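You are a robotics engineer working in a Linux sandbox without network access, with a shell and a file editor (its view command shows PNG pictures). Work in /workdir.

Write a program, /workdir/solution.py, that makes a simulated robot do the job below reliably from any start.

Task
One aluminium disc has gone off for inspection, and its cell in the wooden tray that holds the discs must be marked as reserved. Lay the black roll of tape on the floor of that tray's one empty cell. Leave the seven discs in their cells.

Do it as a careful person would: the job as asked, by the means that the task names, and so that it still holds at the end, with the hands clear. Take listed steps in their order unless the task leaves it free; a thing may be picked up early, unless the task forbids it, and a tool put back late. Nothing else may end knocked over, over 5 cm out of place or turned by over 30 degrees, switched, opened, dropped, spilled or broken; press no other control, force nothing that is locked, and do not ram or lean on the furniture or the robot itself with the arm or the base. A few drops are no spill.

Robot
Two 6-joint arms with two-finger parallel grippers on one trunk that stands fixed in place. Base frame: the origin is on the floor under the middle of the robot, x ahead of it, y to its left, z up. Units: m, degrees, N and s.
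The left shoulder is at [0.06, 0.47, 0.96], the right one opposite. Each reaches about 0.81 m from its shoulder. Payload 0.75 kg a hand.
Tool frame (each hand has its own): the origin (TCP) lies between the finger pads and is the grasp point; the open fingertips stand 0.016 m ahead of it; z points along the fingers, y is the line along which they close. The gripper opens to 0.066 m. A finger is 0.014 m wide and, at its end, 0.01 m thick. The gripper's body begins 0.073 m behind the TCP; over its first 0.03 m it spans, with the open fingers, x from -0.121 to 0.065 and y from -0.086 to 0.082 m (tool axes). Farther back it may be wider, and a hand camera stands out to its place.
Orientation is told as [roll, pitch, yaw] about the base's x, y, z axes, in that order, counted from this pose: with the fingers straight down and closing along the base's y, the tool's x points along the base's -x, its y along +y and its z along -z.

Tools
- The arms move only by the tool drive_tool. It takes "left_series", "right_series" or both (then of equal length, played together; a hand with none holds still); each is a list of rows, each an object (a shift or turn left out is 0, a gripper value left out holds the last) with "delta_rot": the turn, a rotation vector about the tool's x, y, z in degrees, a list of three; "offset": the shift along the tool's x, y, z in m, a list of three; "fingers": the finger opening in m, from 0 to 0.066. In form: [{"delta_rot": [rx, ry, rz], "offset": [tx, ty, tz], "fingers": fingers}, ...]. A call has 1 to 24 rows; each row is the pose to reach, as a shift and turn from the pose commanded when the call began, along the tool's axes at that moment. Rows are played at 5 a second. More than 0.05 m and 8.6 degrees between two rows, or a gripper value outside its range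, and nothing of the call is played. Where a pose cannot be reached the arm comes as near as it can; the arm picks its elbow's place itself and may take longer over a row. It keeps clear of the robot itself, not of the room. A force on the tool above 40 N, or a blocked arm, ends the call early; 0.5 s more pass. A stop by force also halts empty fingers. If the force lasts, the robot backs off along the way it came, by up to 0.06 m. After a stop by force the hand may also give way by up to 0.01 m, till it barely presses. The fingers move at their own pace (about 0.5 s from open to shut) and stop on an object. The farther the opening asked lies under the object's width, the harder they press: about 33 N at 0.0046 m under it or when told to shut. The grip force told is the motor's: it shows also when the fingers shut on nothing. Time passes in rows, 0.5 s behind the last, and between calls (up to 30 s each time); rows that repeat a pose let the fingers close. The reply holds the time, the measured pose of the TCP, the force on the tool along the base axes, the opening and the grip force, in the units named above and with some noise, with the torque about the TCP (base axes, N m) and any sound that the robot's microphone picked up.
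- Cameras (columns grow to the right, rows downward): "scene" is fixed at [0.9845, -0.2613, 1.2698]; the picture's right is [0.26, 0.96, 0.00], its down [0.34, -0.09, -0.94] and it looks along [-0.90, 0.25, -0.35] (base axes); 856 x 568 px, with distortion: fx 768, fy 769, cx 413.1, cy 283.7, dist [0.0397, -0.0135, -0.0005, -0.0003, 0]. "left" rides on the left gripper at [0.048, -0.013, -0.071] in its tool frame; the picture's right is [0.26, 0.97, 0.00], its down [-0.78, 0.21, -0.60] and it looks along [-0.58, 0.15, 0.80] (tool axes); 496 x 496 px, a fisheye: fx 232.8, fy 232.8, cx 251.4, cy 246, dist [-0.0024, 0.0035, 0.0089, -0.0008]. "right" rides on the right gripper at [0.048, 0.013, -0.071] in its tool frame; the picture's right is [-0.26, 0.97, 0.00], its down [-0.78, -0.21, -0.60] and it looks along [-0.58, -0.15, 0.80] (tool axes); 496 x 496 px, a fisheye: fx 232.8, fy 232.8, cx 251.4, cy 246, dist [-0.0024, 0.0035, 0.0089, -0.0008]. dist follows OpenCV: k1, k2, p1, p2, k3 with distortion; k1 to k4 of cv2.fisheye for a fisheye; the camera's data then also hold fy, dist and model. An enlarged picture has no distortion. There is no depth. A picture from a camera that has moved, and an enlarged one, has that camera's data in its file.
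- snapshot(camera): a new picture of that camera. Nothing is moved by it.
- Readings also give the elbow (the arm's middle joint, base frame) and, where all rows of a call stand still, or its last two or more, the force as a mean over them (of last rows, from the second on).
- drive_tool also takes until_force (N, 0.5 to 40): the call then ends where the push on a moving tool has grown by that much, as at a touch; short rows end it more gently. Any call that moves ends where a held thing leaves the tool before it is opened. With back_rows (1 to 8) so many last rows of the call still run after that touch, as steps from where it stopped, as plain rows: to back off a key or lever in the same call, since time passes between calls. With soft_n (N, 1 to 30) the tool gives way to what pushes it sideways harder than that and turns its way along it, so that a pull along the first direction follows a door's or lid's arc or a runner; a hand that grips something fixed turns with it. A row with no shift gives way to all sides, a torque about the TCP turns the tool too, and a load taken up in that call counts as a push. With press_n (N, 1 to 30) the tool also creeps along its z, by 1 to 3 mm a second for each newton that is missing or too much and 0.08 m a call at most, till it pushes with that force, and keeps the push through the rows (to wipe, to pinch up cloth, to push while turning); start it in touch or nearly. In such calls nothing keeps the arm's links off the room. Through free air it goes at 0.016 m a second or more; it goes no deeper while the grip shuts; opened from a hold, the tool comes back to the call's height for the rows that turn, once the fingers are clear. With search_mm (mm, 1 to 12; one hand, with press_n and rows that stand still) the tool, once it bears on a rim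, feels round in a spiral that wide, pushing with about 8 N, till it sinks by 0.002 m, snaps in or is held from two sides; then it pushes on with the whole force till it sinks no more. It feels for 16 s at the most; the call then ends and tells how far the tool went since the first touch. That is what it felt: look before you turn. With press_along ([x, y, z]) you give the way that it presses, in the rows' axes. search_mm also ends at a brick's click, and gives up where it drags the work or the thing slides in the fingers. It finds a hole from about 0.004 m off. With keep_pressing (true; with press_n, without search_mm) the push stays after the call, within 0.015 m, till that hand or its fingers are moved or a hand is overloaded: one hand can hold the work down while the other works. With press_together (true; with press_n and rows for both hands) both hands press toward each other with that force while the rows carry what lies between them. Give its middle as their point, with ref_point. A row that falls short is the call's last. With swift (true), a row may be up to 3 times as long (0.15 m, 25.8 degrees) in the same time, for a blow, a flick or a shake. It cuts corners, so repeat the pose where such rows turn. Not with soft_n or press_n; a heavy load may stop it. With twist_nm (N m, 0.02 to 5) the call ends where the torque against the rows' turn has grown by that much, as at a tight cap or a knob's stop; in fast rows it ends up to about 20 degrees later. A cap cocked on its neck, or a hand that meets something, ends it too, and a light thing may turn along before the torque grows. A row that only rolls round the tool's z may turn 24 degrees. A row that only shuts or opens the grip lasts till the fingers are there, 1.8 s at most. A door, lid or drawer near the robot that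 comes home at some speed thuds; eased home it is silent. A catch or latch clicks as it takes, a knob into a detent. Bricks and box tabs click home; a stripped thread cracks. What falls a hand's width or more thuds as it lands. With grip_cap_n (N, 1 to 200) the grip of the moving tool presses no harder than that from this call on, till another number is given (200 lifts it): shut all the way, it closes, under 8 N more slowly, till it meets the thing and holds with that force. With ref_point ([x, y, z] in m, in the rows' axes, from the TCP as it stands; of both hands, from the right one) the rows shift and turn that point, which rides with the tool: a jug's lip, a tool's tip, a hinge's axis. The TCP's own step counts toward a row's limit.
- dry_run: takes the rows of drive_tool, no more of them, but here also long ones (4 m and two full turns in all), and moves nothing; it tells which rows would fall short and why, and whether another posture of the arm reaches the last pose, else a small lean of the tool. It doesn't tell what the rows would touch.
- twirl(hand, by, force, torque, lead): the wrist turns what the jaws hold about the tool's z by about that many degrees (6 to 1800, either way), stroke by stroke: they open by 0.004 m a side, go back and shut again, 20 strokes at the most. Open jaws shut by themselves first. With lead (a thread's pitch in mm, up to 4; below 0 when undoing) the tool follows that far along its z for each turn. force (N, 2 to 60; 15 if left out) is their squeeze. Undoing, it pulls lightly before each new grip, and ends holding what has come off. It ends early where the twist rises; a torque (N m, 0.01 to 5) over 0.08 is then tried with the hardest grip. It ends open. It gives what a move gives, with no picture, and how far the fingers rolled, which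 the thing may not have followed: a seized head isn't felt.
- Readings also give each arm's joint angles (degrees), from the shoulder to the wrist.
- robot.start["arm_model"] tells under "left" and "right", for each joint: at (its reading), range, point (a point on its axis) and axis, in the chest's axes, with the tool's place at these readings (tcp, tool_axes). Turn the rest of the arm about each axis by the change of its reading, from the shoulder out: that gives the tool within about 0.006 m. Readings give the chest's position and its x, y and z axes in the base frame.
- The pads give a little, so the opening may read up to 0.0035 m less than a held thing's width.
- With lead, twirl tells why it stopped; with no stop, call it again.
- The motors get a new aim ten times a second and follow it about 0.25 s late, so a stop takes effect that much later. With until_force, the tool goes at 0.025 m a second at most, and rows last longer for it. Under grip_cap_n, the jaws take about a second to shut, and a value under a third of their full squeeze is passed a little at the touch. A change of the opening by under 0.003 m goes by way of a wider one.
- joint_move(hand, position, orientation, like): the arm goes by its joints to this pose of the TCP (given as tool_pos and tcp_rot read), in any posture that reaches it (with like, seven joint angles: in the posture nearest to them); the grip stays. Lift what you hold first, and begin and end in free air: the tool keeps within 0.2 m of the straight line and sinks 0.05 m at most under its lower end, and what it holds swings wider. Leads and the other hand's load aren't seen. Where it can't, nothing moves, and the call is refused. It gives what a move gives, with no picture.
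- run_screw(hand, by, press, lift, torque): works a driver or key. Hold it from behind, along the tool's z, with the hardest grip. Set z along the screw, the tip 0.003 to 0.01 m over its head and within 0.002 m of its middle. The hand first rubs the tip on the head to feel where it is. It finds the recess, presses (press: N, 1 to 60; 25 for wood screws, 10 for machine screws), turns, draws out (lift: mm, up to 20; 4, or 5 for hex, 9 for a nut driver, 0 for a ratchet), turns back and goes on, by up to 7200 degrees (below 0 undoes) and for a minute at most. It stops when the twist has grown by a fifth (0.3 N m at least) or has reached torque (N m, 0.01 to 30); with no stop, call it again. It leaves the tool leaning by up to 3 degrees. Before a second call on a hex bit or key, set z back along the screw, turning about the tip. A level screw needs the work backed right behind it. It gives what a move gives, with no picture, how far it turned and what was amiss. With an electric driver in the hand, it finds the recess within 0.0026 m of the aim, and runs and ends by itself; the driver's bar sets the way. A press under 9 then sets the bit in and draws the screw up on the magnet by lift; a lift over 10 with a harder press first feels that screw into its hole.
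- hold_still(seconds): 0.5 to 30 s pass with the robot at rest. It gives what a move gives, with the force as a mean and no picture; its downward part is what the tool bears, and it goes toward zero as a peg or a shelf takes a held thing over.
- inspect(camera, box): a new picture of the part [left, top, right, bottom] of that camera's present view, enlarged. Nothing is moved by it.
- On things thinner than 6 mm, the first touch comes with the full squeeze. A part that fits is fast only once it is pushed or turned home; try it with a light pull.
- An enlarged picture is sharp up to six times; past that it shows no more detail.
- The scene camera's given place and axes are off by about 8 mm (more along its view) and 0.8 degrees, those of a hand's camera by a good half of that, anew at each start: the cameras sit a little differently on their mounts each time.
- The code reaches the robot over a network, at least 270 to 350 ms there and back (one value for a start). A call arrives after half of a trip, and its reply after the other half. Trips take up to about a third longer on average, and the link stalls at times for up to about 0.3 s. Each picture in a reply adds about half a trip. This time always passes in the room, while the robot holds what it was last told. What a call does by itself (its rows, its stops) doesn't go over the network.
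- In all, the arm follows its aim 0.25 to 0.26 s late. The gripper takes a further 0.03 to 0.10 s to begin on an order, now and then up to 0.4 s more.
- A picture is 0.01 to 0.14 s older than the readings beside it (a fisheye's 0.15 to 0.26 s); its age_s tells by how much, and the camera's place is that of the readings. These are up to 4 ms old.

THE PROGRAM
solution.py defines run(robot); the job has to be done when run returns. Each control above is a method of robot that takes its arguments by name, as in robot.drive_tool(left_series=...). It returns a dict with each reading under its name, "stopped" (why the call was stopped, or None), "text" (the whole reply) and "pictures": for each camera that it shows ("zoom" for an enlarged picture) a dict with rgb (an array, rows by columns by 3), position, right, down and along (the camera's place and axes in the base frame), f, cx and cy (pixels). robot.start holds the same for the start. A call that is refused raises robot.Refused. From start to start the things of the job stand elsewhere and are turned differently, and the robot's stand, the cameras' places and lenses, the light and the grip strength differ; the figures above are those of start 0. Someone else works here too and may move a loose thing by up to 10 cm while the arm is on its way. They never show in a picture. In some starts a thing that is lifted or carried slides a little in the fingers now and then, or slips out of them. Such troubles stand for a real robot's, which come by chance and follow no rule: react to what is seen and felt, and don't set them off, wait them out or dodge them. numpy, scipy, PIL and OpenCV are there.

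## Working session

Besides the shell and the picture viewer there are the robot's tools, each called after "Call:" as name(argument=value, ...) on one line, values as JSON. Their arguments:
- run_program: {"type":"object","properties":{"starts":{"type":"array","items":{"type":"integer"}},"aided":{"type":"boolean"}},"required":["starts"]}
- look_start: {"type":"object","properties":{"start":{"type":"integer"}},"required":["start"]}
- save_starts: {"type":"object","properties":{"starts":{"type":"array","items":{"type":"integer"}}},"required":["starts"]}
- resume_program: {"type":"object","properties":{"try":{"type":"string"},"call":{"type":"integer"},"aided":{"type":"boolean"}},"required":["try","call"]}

Start 0 reads:
time_s: 0.0
left_tool_pos: [0.2859, 0.0506, 1.0897]
left_tcp_rot: [0.6, 0.5, -0.1]
left_contact_force: [-0.5, 0.0, -0.5]
left_wrist_torque: [-0.06, -0.03, 0.0]
left_grip_width: 0.0661
left_finger_force: 0.0
left_joint angles: [61.7, 28.1, 0.0, 43.9, 0.2, 108.8, 61.6]
left_elbow: [0.1524, 0.2982, 1.1965]
right_tool_pos: [0.2995, -0.1894, 1.0922]
right_tcp_rot: [-0.3, 0.3, 0.1]
right_contact_force: [-1.3, 0.3, -0.8]
right_wrist_torque: [-0.03, 0.01, 0.0]
right_grip_width: 0.066
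right_finger_force: 0.0
right_joint angles: [49.5, 2.5, 0.0, 80.8, 0.1, 97.2, 49.4]
right_elbow: [0.1099, -0.4156, 1.2571]
chest position: [0.0, -0.0003, 0.9601]
chest axes: [[1.0, 0.0, 0.0], [0.0, 1.0, 0.0], [0.0, 0.0, 1.0]]
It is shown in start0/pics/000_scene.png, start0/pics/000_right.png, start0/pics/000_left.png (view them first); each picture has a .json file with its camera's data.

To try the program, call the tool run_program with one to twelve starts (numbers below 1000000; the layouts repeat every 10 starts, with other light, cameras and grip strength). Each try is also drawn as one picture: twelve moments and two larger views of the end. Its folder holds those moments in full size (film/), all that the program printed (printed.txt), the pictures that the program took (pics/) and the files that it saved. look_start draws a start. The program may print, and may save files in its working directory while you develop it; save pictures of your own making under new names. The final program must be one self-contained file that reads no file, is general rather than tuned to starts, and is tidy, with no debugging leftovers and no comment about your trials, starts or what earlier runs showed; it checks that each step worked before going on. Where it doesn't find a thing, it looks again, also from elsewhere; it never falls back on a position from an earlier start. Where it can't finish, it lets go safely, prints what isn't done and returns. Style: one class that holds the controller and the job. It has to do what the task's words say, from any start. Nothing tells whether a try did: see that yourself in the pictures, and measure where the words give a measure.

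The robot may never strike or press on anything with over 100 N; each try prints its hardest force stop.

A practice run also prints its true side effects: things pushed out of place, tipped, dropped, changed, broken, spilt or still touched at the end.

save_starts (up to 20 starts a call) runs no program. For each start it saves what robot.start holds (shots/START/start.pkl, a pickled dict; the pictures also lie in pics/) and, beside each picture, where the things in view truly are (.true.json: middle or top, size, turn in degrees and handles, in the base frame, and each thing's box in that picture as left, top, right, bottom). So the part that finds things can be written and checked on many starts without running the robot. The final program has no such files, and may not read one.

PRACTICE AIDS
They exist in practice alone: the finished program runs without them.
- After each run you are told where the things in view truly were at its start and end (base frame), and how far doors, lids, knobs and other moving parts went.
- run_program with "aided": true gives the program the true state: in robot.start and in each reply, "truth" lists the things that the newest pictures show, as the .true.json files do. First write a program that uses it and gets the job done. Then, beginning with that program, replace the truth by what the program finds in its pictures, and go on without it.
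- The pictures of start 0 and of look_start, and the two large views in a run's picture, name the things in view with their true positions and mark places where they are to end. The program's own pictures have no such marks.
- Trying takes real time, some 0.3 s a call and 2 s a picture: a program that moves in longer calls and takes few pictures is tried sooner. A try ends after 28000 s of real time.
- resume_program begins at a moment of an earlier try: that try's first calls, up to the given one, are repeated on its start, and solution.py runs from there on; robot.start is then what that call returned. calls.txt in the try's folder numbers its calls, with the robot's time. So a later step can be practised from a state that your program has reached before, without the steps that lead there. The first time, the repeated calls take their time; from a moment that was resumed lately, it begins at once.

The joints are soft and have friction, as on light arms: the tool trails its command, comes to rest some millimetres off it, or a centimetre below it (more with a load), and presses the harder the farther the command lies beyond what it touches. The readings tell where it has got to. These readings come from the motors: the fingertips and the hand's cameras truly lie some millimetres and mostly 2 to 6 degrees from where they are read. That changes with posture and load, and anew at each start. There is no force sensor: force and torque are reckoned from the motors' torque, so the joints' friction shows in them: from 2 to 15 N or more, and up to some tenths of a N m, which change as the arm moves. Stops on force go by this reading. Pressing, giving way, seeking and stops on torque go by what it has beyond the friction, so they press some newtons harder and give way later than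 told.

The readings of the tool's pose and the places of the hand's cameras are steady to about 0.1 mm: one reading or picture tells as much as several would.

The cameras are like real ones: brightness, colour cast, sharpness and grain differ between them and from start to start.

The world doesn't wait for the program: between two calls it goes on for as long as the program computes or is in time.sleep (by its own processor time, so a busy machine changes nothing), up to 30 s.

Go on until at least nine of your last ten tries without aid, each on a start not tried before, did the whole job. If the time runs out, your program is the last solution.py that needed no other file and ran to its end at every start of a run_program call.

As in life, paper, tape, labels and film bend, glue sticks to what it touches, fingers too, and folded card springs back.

```bash
cd /workdir; ls -laR . | head -50; cat start0/pics/*.json; nproc; python3 -c "import cv2,scipy,numpy;print(cv2.__version__,scipy.__version__,numpy.__version__)"; pip list 2>/dev/null
```

```text
.:
total 16
drwxr-xr-x  4 agent agent 4096 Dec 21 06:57 .
drwxr-xr-x 22 root  root  4096 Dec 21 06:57 ..
drwxr-xr-x  2 agent agent 4096 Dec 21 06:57 pics
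drwxr-xr-x  3 agent agent 4096 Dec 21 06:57 start0

./pics:
total 8
drwxr-xr-x 2 agent agent 4096 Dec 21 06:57 .
drwxr-xr-x 4 agent agent 4096 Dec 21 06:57 ..

./start0:
total 12
drwxr-xr-x 3 agent agent 4096 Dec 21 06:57 .
drwxr-xr-x 4 agent agent 4096 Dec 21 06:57 ..
drwxr-xr-x 2 agent agent 4096 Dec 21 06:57 pics

./start0/pics:
total 1304
drwxr-xr-x 2 agent agent   4096 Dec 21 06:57 .
drwxr-xr-x 3 agent agent   4096 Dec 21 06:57 ..
-rw-r--r-- 1 agent agent    273 Jan  1  1970 000_left.json
-rw-r--r-- 1 agent agent 330977 Jan  1  1970 000_left.png
-rw-r--r-- 1 agent agent    278 Jan  1  1970 000_right.json
-rw-r--r-- 1 agent agent 331893 Jan  1  1970 000_right.png
-rw-r--r-- 1 agent agent    278 Jan  1  1970 000_scene.json
-rw-r--r-- 1 agent agent 644396 Jan  1  1970 000_scene.png
{"position": [0.237, 0.038, 1.1602], "right": [-0.2545, 0.9669, 0.0134], "down": [0.7811, 0.1974, 0.5924], "along": [0.5702, 0.1614, -0.8055], "f": 232.8, "cx": 251.4, "cy": 246.0, "fy": 232.8, "dist": [-0.0024, 0.0035, 0.0089, -0.0008], "model": "fisheye", "age_s": 0.207}{"position": [0.2526, -0.1758, 1.1625], "right": [0.2549, 0.9669, -0.0063], "down": [0.7797, -0.2017, 0.5928], "along": [0.5719, -0.1561, -0.8054], "f": 232.8, "cx": 251.4, "cy": 246.0, "fy": 232.8, "dist": [-0.0024, 0.0035, 0.0089, -0.0008], "model": "fisheye", "age_s": 0.216}{"position": [0.9845, -0.2613, 1.2698], "right": [0.2636, 0.9646, 0.0], "down": [0.3356, -0.0917, -0.9375], "along": [-0.9044, 0.2472, -0.3479], "f": 768.0, "cx": 413.1, "cy": 283.7, "fy": 769.0, "dist": [0.0397, -0.0135, -0.0005, -0.0003, 0], "model": "radial", "age_s": 0.033}2
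4.12.0 1.16.1 2.3.5
```

View /workdir/start0/pics/000_scene.png

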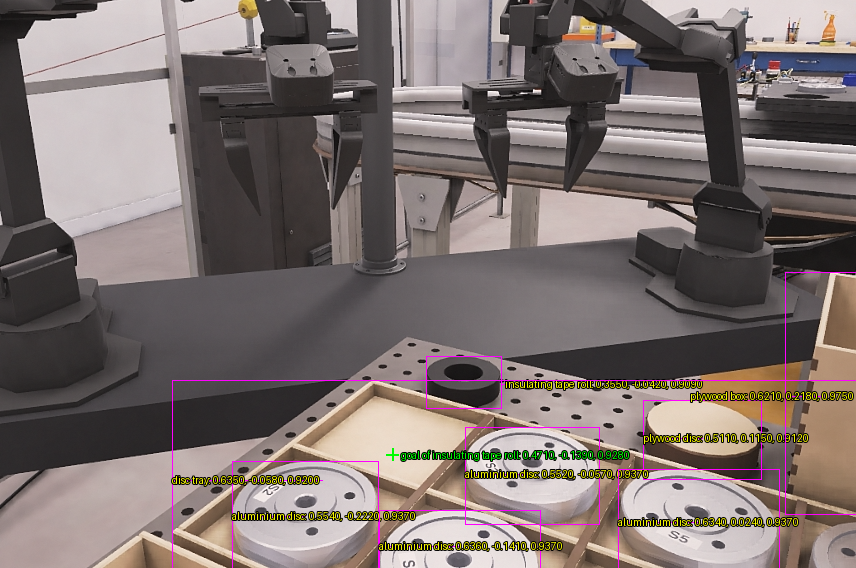

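View /workdir/start0/pics/000_right.png

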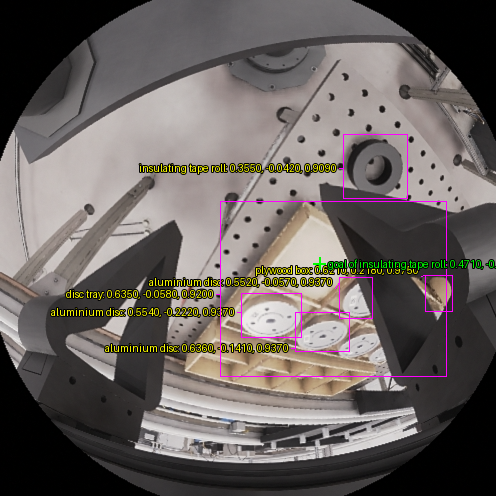

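View /workdir/start0/pics/000_left.png

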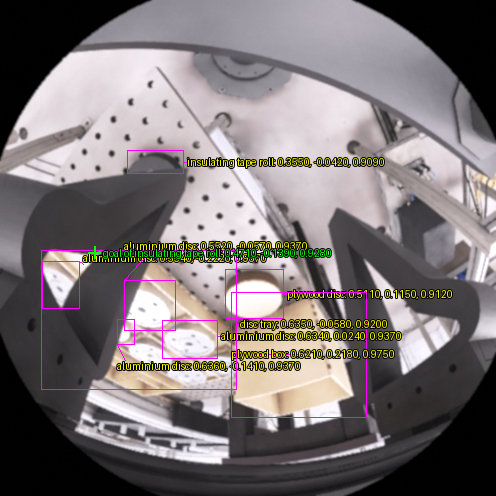

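Call:
save_starts(starts=[0,1,2,3,4,5,6,7,8,9,10,11,12,13,14,15,16,17,18,19])

```text
shots/0: start.pkl, pics/000_scene.true.json, pics/000_right.true.json, pics/000_left.true.json
shots/1: start.pkl, pics/000_scene.true.json, pics/000_right.true.json, pics/000_left.true.json
shots/2: start.pkl, pics/000_scene.true.json, pics/000_right.true.json, pics/000_left.true.json
shots/3: start.pkl, pics/000_scene.true.json, pics/000_right.true.json, pics/000_left.true.json
shots/4: start.pkl, pics/000_scene.true.json, pics/000_right.true.json, pics/000_left.true.json
shots/5: start.pkl, pics/000_scene.true.json, pics/000_right.true.json, pics/000_left.true.json
shots/6: start.pkl, pics/000_scene.true.json, pics/000_right.true.json, pics/000_left.true.json
shots/7: start.pkl, pics/000_scene.true.json, pics/000_right.true.json, pics/000_left.true.json
shots/8: start.pkl, pics/000_scene.true.json, pics/000_right.true.json, pics/000_left.true.json
shots/9: start.pkl, pics/000_scene.true.json, pics/000_right.true.json, pics/000_left.true.json
shots/10: start.pkl, pics/000_scene.true.json, pics/000_right.true.json, pics/000_left.true.json
shots/11: start.pkl, pics/000_scene.true.json, pics/000_right.true.json, pics/000_left.true.json
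shots/12: start.pkl, pics/000_scene.true.json, pics/000_right.true.json, pics/000_left.true.json
shots/13: start.pkl, pics/000_scene.true.json, pics/000_right.true.json, pics/000_left.true.json
shots/14: start.pkl, pics/000_scene.true.json, pics/000_right.true.json, pics/000_left.true.json
shots/15: start.pkl, pics/000_scene.true.json, pics/000_right.true.json, pics/000_left.true.json
shots/16: start.pkl, pics/000_scene.true.json, pics/000_right.true.json, pics/000_left.true.json
shots/17: start.pkl, pics/000_scene.true.json, pics/000_right.true.json, pics/000_left.true.json
shots/18: start.pkl, pics/000_scene.true.json, pics/000_right.true.json, pics/000_left.true.json
shots/19: start.pkl, pics/000_scene.true.json, pics/000_right.true.json, pics/000_left.true.json
```

```bash
cd /workdir; ls -R shots | head -40; cat shots/0/pics/*scene*.true.json
```

```text
shots:
0
1
10
11
12
13
14
15
16
17
18
19
2
3
4
5
6
7
8
9

shots/0:
pics
start.pkl

shots/0/pics:
000_left.json
000_left.png
000_left.true.json
000_right.json
000_right.png
000_right.true.json
000_scene.json
000_scene.png
000_scene.true.json

shots/1:
pics
start.pkl
{"time_s": 0.0, "things": [{"name": "insulating tape roll", "centre": [0.355, -0.042, 0.909], "size": [0.072, 0.072, 0.019], "yaw": 111.0, "tilt": 0, "foot_top_z": [0.9, 0.919], "box": [426, 356, 501, 408]}, {"name": "disc tray cell 1", "top": [0.471, -0.139, 0.928], "size": [0.11, 0.108], "yaw": -45.0}, {"name": "plywood disc", "centre": [0.511, 0.115, 0.912], "size": [0.09, 0.09, 0.024], "yaw": -45.0, "tilt": 0, "foot_top_z": [0.9, 0.924], "box": [643, 400, 761, 479]}, {"name": "aluminium disc", "centre": [0.554, -0.222, 0.937], "size": [0.096, 0.096, 0.018], "yaw": -45.0, "tilt": 0, "foot_top_z": [0.928, 0.946], "box": [232, 461, 378, 572]}, {"name":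 "aluminium disc", "centre": [0.552, -0.057, 0.937], "size": [0.096, 0.096, 0.018], "yaw": -5.0, "tilt": 0, "foot_top_z": [0.928, 0.946], "box": [465, 427, 599, 524]}, {"name": "aluminium disc", "centre": [0.636, -0.141, 0.937], "size": [0.096, 0.096, 0.018], "yaw": -5.0, "tilt": 0, "foot_top_z": [0.928, 0.946], "box": [379, 510, 540, 579]}, {"name": "aluminium disc", "centre": [0.634, 0.024, 0.937], "size": [0.096, 0.096, 0.018], "yaw": 35.0, "tilt": 0, "foot_top_z": [0.928, 0.946], "box": [618, 469, 779, 581]}, {"name": "plywood box", "centre": [0.621, 0.218, 0.975], "size": [0.16, 0.16, 0.15], "yaw": -45.0, "tilt": 0, "foot_top_z": [0.9, 1.05], "box": [785, 272, 861, 514]}, {"name": "disc tray", "centre": [0.635, -0.058, 0.92], "size": [0.24, 0.47, 0.04], "yaw": -45.0, "tilt": 0, "foot_top_z": [0.9, 0.94], "box": [172, 380, 861, 582]}]}
```

```bash
cd /workdir; cat > mont.py <<'E'
import cv2,sys,numpy as np
def mont(files,cols,out,scale=1.0,labels=None):
    ims=[cv2.imread(f) if isinstance(f,str) else f for f in files]
    ims=[cv2.resize(i,None,fx=scale,fy=scale,interpolation=cv2.INTER_AREA) for i in ims]
    h=max(i.shape[0] for i in ims);w=max(i.shape[1] for i in ims)
    rows=(len(ims)+cols-1)//cols
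    M=np.zeros((rows*h,cols*w,3),np.uint8)
    for k,i in enumerate(ims):
        i=i.copy()
        cv2.putText(i,str(labels[k] if labels else k),(4,18),0,0.6,(0,255,255),2)
        M[k//cols*h:k//cols*h+i.shape[0],k%cols*w:k%cols*w+i.shape[1]]=i
    cv2.imwrite(out,M)
E
python3 -c "
from mont import *
mont([f'shots/{i}/pics/000_scene.png' for i in range(10)],3,'m1.png',0.7)
mont([f'shots/{i}/pics/000_scene.png' for i in range(10,20)],3,'m2.png',0.7)
import json,pickle
for i in range(20):
    T={}
    for c in ['scene','left','right']:
        for t in json.load(open(f'shots/{i}/pics/000_{c}.true.json'))['things']:
            T[(t['name'],tuple(t.get('centre',t.get('top'))))]=t
    s=pickle.load(open(f'shots/{i}/start.pkl','rb'))
    print(i,s['left_tool_pos'],s['right_tool_pos'],s['chest position'],s['pictures']['scene']['position'])
    if i<11:
      for k,t in T.items():
        if 'alum' not in k[0]: print('    ',k,t['size'],t['yaw'])
print({k:v for k,v in s.items() if k!='pictures'})
"
```

```text
0 [0.2859, 0.0506, 1.0897] [0.2995, -0.1894, 1.0922] [0.0, -0.0003, 0.9601] [ 0.9845 -0.2613  1.2698]
     ('insulating tape roll', (0.355, -0.042, 0.909)) [0.072, 0.072, 0.019] 111.0
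     ('disc tray cell 1', (0.471, -0.139, 0.928)) [0.11, 0.108] -45.0
     ('plywood disc', (0.511, 0.115, 0.912)) [0.09, 0.09, 0.024] -45.0
     ('plywood box', (0.621, 0.218, 0.975)) [0.16, 0.16, 0.15] -45.0
     ('disc tray', (0.635, -0.058, 0.92)) [0.24, 0.47, 0.04] -45.0
1 [0.2615, 0.1264, 1.1221] [0.2648, -0.1181, 1.121] [-0.0001, -0.0, 0.96] [ 1.0392 -0.2963  1.2207]
     ('insulating tape roll', (0.399, 0.071, 0.909)) [0.072, 0.072, 0.019] -53.0
     ('disc tray cell 1', (0.555, -0.054, 0.928)) [0.11, 0.108] -45.0
     ('plywood disc', (0.595, 0.2, 0.912)) [0.09, 0.09, 0.024] -45.0
2 [0.2806, 0.0748, 1.0906] [0.3381, -0.2464, 1.0922] [0.0, -0.0001, 0.9599] [0.6563 0.537  1.3004]
     ('insulating tape roll', (0.355, -0.003, 0.909)) [0.072, 0.072, 0.019] -44.0
     ('disc tray cell 1', (0.475, -0.134, 0.928)) [0.11, 0.108] -45.0
     ('plywood disc', (0.515, 0.12, 0.912)) [0.09, 0.09, 0.024] -45.0
     ('disc tray', (0.639, -0.054, 0.92)) [0.24, 0.47, 0.04] -45.0
     ('plywood box', (0.625, 0.222, 0.975)) [0.16, 0.16, 0.15] -45.0
3 [0.2832, 0.0645, 1.0909] [0.3029, -0.1838, 1.1182] [0.0, -0.0, 0.9601] [ 1.0188 -0.251   1.2703]
     ('insulating tape roll', (0.383, -0.001, 0.909)) [0.072, 0.072, 0.019] -102.0
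     ('disc tray cell 1', (0.516, -0.093, 0.928)) [0.11, 0.108] -45.0
     ('plywood disc', (0.556, 0.161, 0.912)) [0.09, 0.09, 0.024] -45.0
     ('disc tray', (0.68, -0.013, 0.92)) [0.24, 0.47, 0.04] -45.0
4 [0.2656, 0.1178, 1.0909] [0.3147, -0.1627, 1.0911] [0.0002, -0.0, 0.9599] [1.0793 0.0536 1.2592]
     ('insulating tape roll', (0.482, 0.055, 0.909)) [0.072, 0.072, 0.019] 98.0
     ('disc tray cell 1', (0.544, -0.066, 0.928)) [0.11, 0.108] -45.0
     ('plywood disc', (0.584, 0.188, 0.912)) [0.09, 0.09, 0.024] -45.0
5 [0.3068, 0.1781, 1.0914] [0.2776, -0.0833, 1.0906] [-0.0, 0.0001, 0.9598] [1.1166 0.0339 1.332 ]
     ('insulating tape roll', (0.546, 0.13, 0.909)) [0.072, 0.072, 0.019] 1.0
     ('disc tray cell 1', (0.606, -0.004, 0.928)) [0.11, 0.108] -45.0
     ('plywood disc', (0.646, 0.25, 0.912)) [0.09, 0.09, 0.024] -45.0
6 [0.3963, 0.4695, 1.1148] [0.3688, -0.3219, 1.118] [-0.0003, -0.0001, 0.96] [-0.3447 -0.3413  1.1953]
     ('insulating tape roll', (0.477, -0.218, 0.909)) [0.072, 0.072, 0.019] 128.0
     ('disc tray cell 1', (0.566, -0.114, 0.928)) [0.11, 0.108] -45.0
     ('plywood box', (0.716, 0.243, 0.975)) [0.16, 0.16, 0.15] -45.0
     ('plywood disc', (0.607, 0.14, 0.912)) [0.09, 0.09, 0.024] -45.0
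7 [0.2836, 0.0637, 1.0896] [0.3124, -0.1676, 1.0919] [0.0001, 0.0, 0.9601] [0.962  0.3214 1.3156]
     ('insulating tape roll', (0.426, -0.005, 0.909)) [0.072, 0.072, 0.019] -45.0
     ('disc tray cell 1', (0.559, -0.121, 0.928)) [0.11, 0.108] -45.0
     ('plywood disc', (0.6, 0.133, 0.912)) [0.09, 0.09, 0.024] -45.0
8 [0.28, 0.0773, 1.0908] [0.3067, -0.1772, 1.0918] [-0.0, -0.0, 0.9601] [1.0396 0.0029 1.2844]
     ('insulating tape roll', (0.269, -0.055, 0.909)) [0.072, 0.072, 0.019] 54.0
     ('disc tray cell 1', (0.518, -0.092, 0.928)) [0.11, 0.108] -45.0
     ('plywood disc', (0.558, 0.162, 0.912)) [0.09, 0.09, 0.024] -45.0
     ('disc tray', (0.682, -0.011, 0.92)) [0.24, 0.47, 0.04] -45.0
     ('plywood box', (0.668, 0.264, 0.975)) [0.16, 0.16, 0.15] -45.0
9 [0.284, 0.3073, 1.186] [0.3009, -0.4698, 1.1581] [-0.0001, 0.0001, 0.96] [ 1.1742 -0.0303  1.3824]
     ('insulating tape roll', (0.327, 0.239, 0.909)) [0.072, 0.072, 0.019] -58.0
     ('disc tray cell 1', (0.481, 0.253, 0.928)) [0.11, 0.108] 0.0
     ('plywood disc', (0.33, 0.461, 0.912)) [0.09, 0.09, 0.024] 0.0
     ('plywood box', (0.335, 0.611, 0.975)) [0.16, 0.16, 0.15] 0.0
     ('disc tray', (0.54, 0.426, 0.92)) [0.24, 0.47, 0.04] 0.0
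10 [0.2862, 0.0482, 1.0899] [0.2723, -0.2265, 1.1568] [0.0002, 0.0, 0.9599] [ 0.9081 -0.4432  1.2636]
     ('insulating tape roll', (0.355, -0.042, 0.909)) [0.072, 0.072, 0.019] 111.0
     ('disc tray cell 1', (0.471, -0.138, 0.928)) [0.11, 0.108] -45.0
     ('plywood disc', (0.511, 0.115, 0.912)) [0.09, 0.09, 0.024] -45.0
     ('plywood box', (0.621, 0.218, 0.975)) [0.16, 0.16, 0.15] -45.0
     ('disc tray', (0.635, -0.058, 0.92)) [0.24, 0.47, 0.04] -45.0
11 [0.2613, 0.1268, 1.1246] [0.2585, -0.1318, 1.116] [0.0001, -0.0001, 0.9601] [ 0.8426 -0.5668  1.2278]
12 [0.2791, 0.0791, 1.091] [0.2877, -0.2062, 1.1471] [0.0001, -0.0, 0.96] [0.9735 0.2011 1.2241]
13 [0.2723, 0.1017, 1.0915] [0.3009, -0.1871, 1.1217] [0.0001, 0.0, 0.96] [ 0.9895 -0.3047  1.3017]
14 [0.3306, 0.7157, 1.1028] [0.2601, -0.1282, 1.0913] [-0.0, -0.0001, 0.96] [1.2657 0.2666 1.3504]
15 [0.3169, 0.159, 1.091] [0.2846, -0.0573, 1.0904] [0.0001, -0.0002, 0.9601] [1.1341 0.156  1.2463]
16 [0.289, 0.0318, 1.0898] [0.2943, -0.2977, 1.145] [0.0002, -0.0002, 0.96] [ 0.9046 -0.5558  1.3633]
17 [0.2806, 0.0757, 1.09] [0.2597, -0.1295, 1.1331] [-0.0001, -0.0, 0.9602] [ 1.0618 -0.3281  1.1904]
18 [0.2775, 0.0857, 1.0906] [0.3475, -0.2334, 1.0922] [0.0001, -0.0, 0.9601] [ 1.0448 -0.1939  1.2128]
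19 [0.2639, 0.3248, 1.1693] [0.3009, -0.4699, 1.1579] [0.0, -0.0, 0.9601] [1.0458 0.3877 1.3429]
{'stopped': None, 'text': 'time_s: 0.0\nleft_tool_pos: [0.2639, 0.3248, 1.1693]\nleft_tcp_rot: [0.2, 0.3, -0.1]\nleft_contact_force: [0.5, -0.2, -0.1]\nleft_wrist_torque: [0.02, 0.0, 0.05]\nleft_grip_width: 0.066\nleft_finger_force: 0.0\nleft_joint angles: [35.4, -16.8, 0.0, 86.4, 0.0, 110.7, 35.3]\nleft_elbow: [0.0368, 0.4866, 1.2657]\nright_tool_pos: [0.3009, -0.4699, 1.1579]\nright_tcp_rot: [0.1, 0.4, 0.0]\nright_contact_force: [0.2, -0.4, 0.0]\nright_wrist_torque: [0.03, 0.03, 0.01]\nright_grip_width: 0.0661\nright_finger_force: 0.0\nright_joint angles: [0.0, -19.2, 0.0, 90.8, 0.1, 108.8, -0.1]\nright_elbow: [0.0172, -0.4712, 1.2592]\nchest position: [0.0, -0.0, 0.9601]\nchest axes: [[1.0, 0.0, 0.0], [0.0, 1.0, 0.0], [0.0, 0.0, 1.0]]', 'time_s': 0.0, 'left_tool_pos': [0.2639, 0.3248, 1.1693], 'left_tcp_rot': [0.2, 0.3, -0.1], 'left_contact_force': [0.5, -0.2, -0.1], 'left_wrist_torque': [0.02, 0.0, 0.05], 'left_grip_width': 0.066, 'left_finger_force': 0.0, 'left_joint angles': [35.4, -16.8, 0.0, 86.4, 0.0, 110.7, 35.3], 'left_elbow': [0.0368, 0.4866, 1.2657], 'right_tool_pos': [0.3009, -0.4699, 1.1579], 'right_tcp_rot': [0.1, 0.4, 0.0], 'right_contact_force': [0.2, -0.4, 0.0], 'right_wrist_torque': [0.03, 0.03, 0.01], 'right_grip_width': 0.0661, 'right_finger_force': 0.0, 'right_joint angles': [0.0, -19.2, 0.0, 90.8, 0.1, 108.8, -0.1], 'right_elbow': [0.0172, -0.4712, 1.2592], 'chest position': [0.0, -0.0, 0.9601], 'chest axes': [[1.0, 0.0, 0.0], [0.0, 1.0, 0.0], [0.0, 0.0, 1.0]], 'arm_model': {'left': {'at': [35.41, -16.85, 0.0, 86.45, 0.05, 110.75, 35.33], 'range': [[-175.0, 175.0], [-104.0, 70.0], [0.0, 0.0], [2.0, 178.0], [-175.0, 175.0], [-105.0, 126.0], [-175.0, 175.0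]], 'point': [[0.06, 0.47, -0.048], [0.06, 0.47, 0.0], [0.06, 0.47, 0.0], [0.0356, 0.4874, 0.3044], [0.1884, 0.3787, 0.3741], [0.2648, 0.3244, 0.409], [0.2642, 0.3247, 0.3042]], 'axis': [[0.0, 0.0, -1.0], [0.5794, 0.815, 0.0], [0.0, 0.0, 0.0], [0.5794, 0.815, 0.0], [-0.7639, 0.5431, -0.3486], [0.5797, 0.8148, -0.0008], [0.0054, -0.0029, 1.0]], 'slides': [False, False, False, False, False, False, False], 'tcp': [0.2638, 0.325, 0.2092], 'tool_axes': [[-1.0, 0.0009, 0.0046], [0.0009, 1.0, 0.0029], [-0.0046, 0.0029, -1.0]]}, 'right': {'at': [-0.02, -19.2, 0.0, 90.78, 0.08, 108.85, -0.05], 'range': [[-175.0, 175.0], [-104.0, 70.0], [0.0, 0.0], [2.0, 178.0], [-175.0, 175.0], [-105.0, 126.0], [-175.0, 175.0]], 'point': [[0.06, -0.47, -0.0481], [0.06, -0.47, 0.0], [0.06, -0.47, 0.0], [0.0176, -0.47, 0.3029], [0.2073, -0.47, 0.3661], [0.3022, -0.4701, 0.3977], [0.3014, -0.4699, 0.2929]], 'axis': [[0.0, 0.0, 1.0], [0.0003, 1.0, 0.0], [0.0, 0.0, 0.0], [0.0003, 1.0, 0.0], [0.9488, -0.0003, 0.316], [-0.0001, 1.0, 0.0013], [-0.0075, 0.0013, -1.0]], 'slides': [False, False, False, False, False, False, False], 'tcp': [0.3008, -0.4698, 0.1979], 'tool_axes': [[-1.0, -0.0003, 0.0067], [-0.0003, 1.0, 0.0013], [-0.0067, 0.0013, -1.0]]}}}
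```

View /workdir/m1.png

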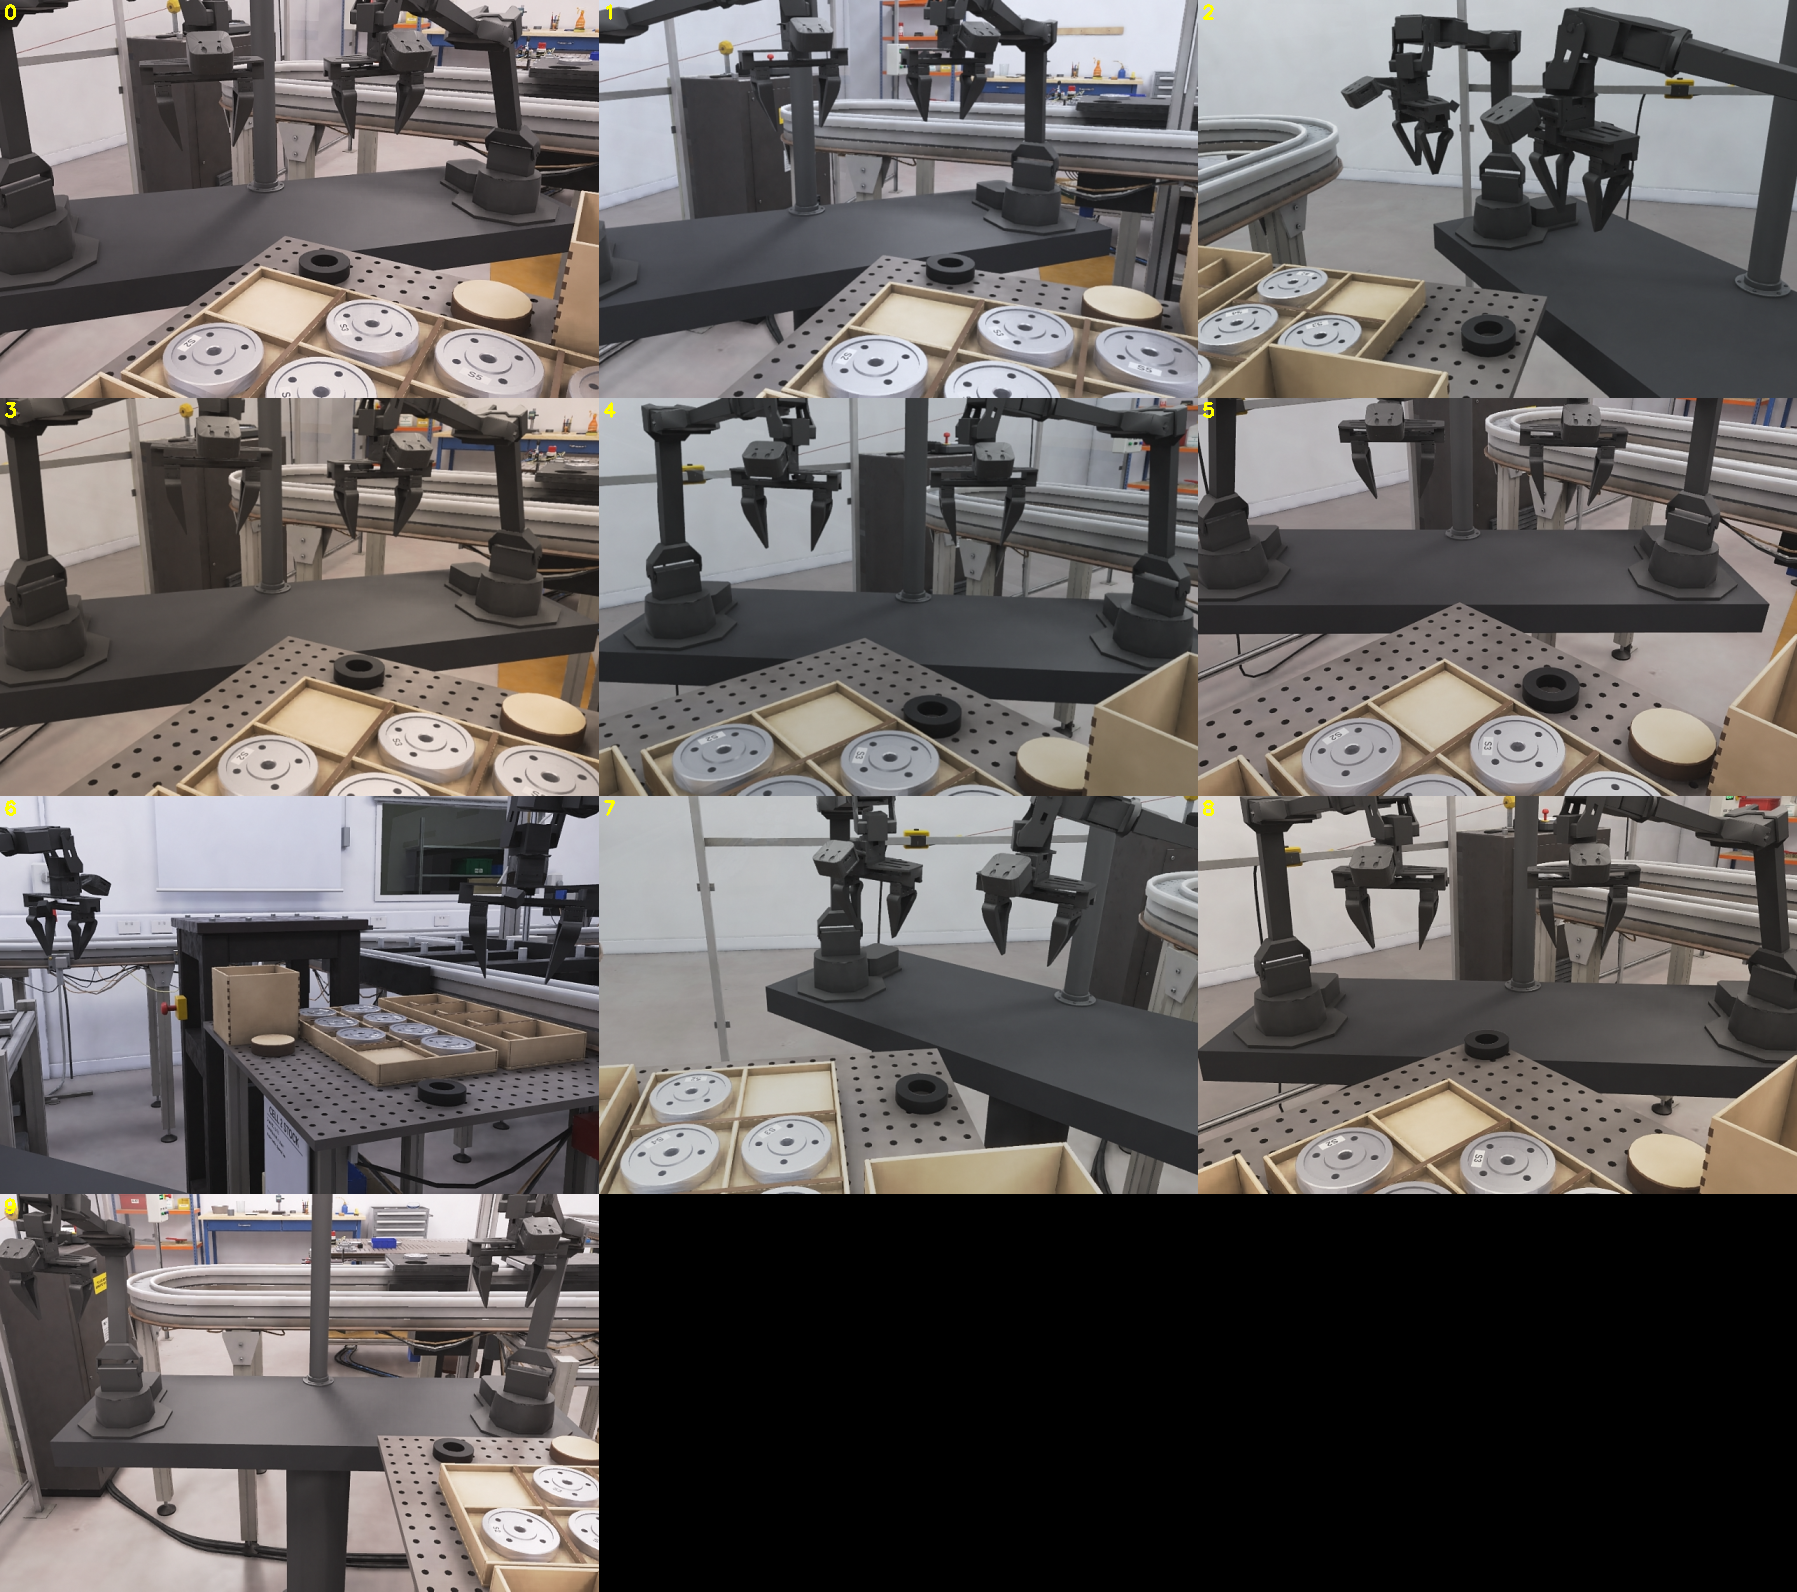

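View /workdir/m2.png

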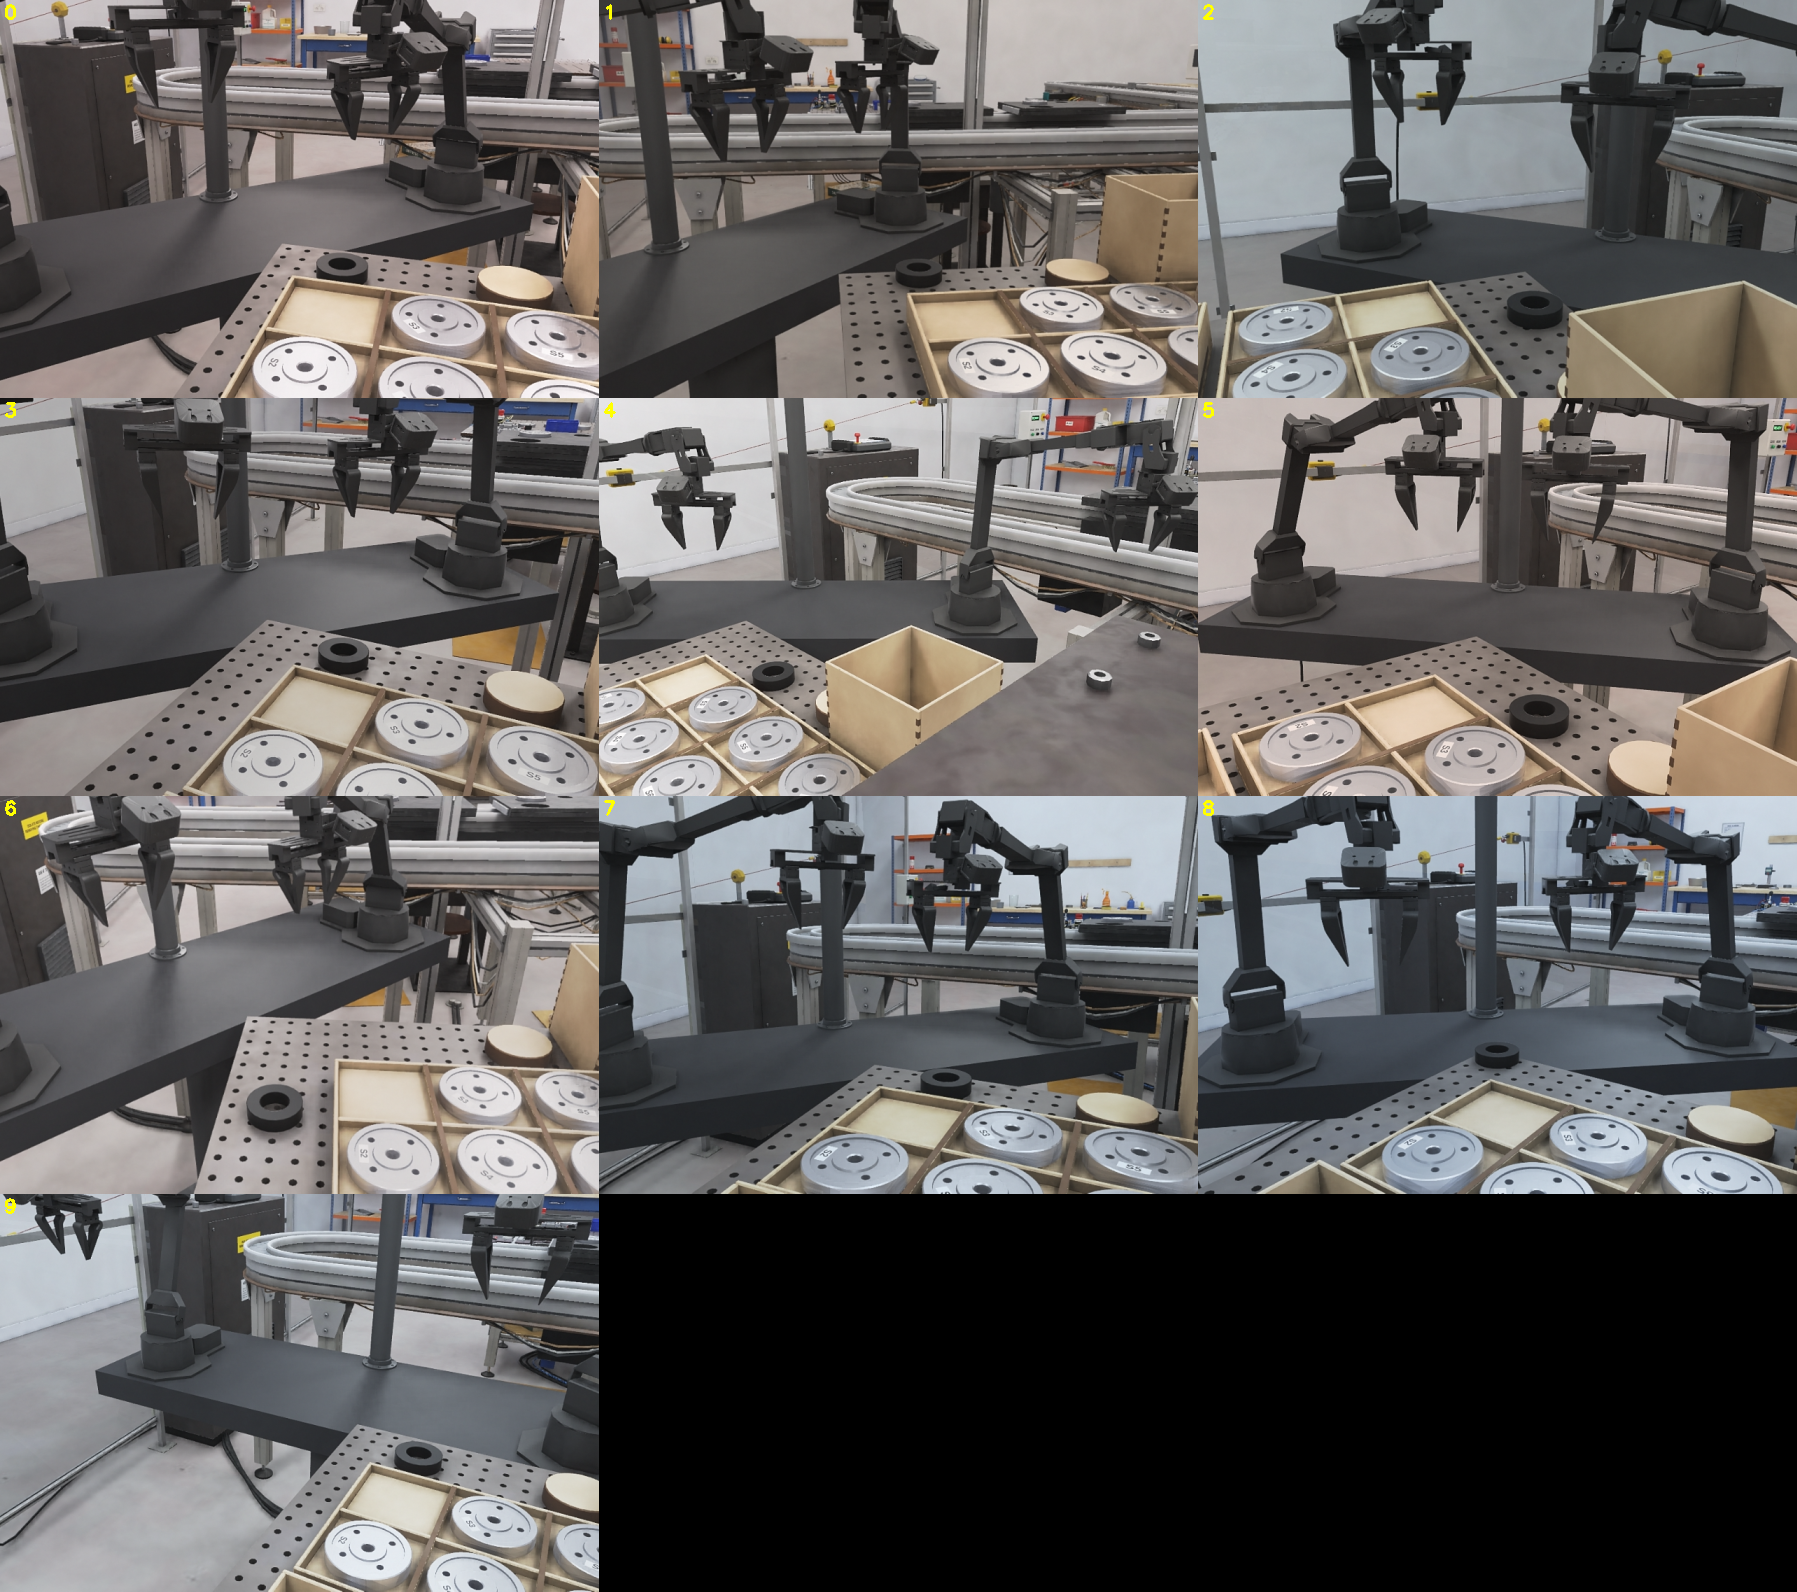

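```bash
cd /workdir; python3 -c "
from mont import *
mont([f'shots/{i}/pics/000_{c}.png' for i in range(10) for c in ['left','right']],5,'m3.png',0.75,[f'{i}{c}' for i in range(10) for c in 'LR'])
"
```

```text
(no output)
```

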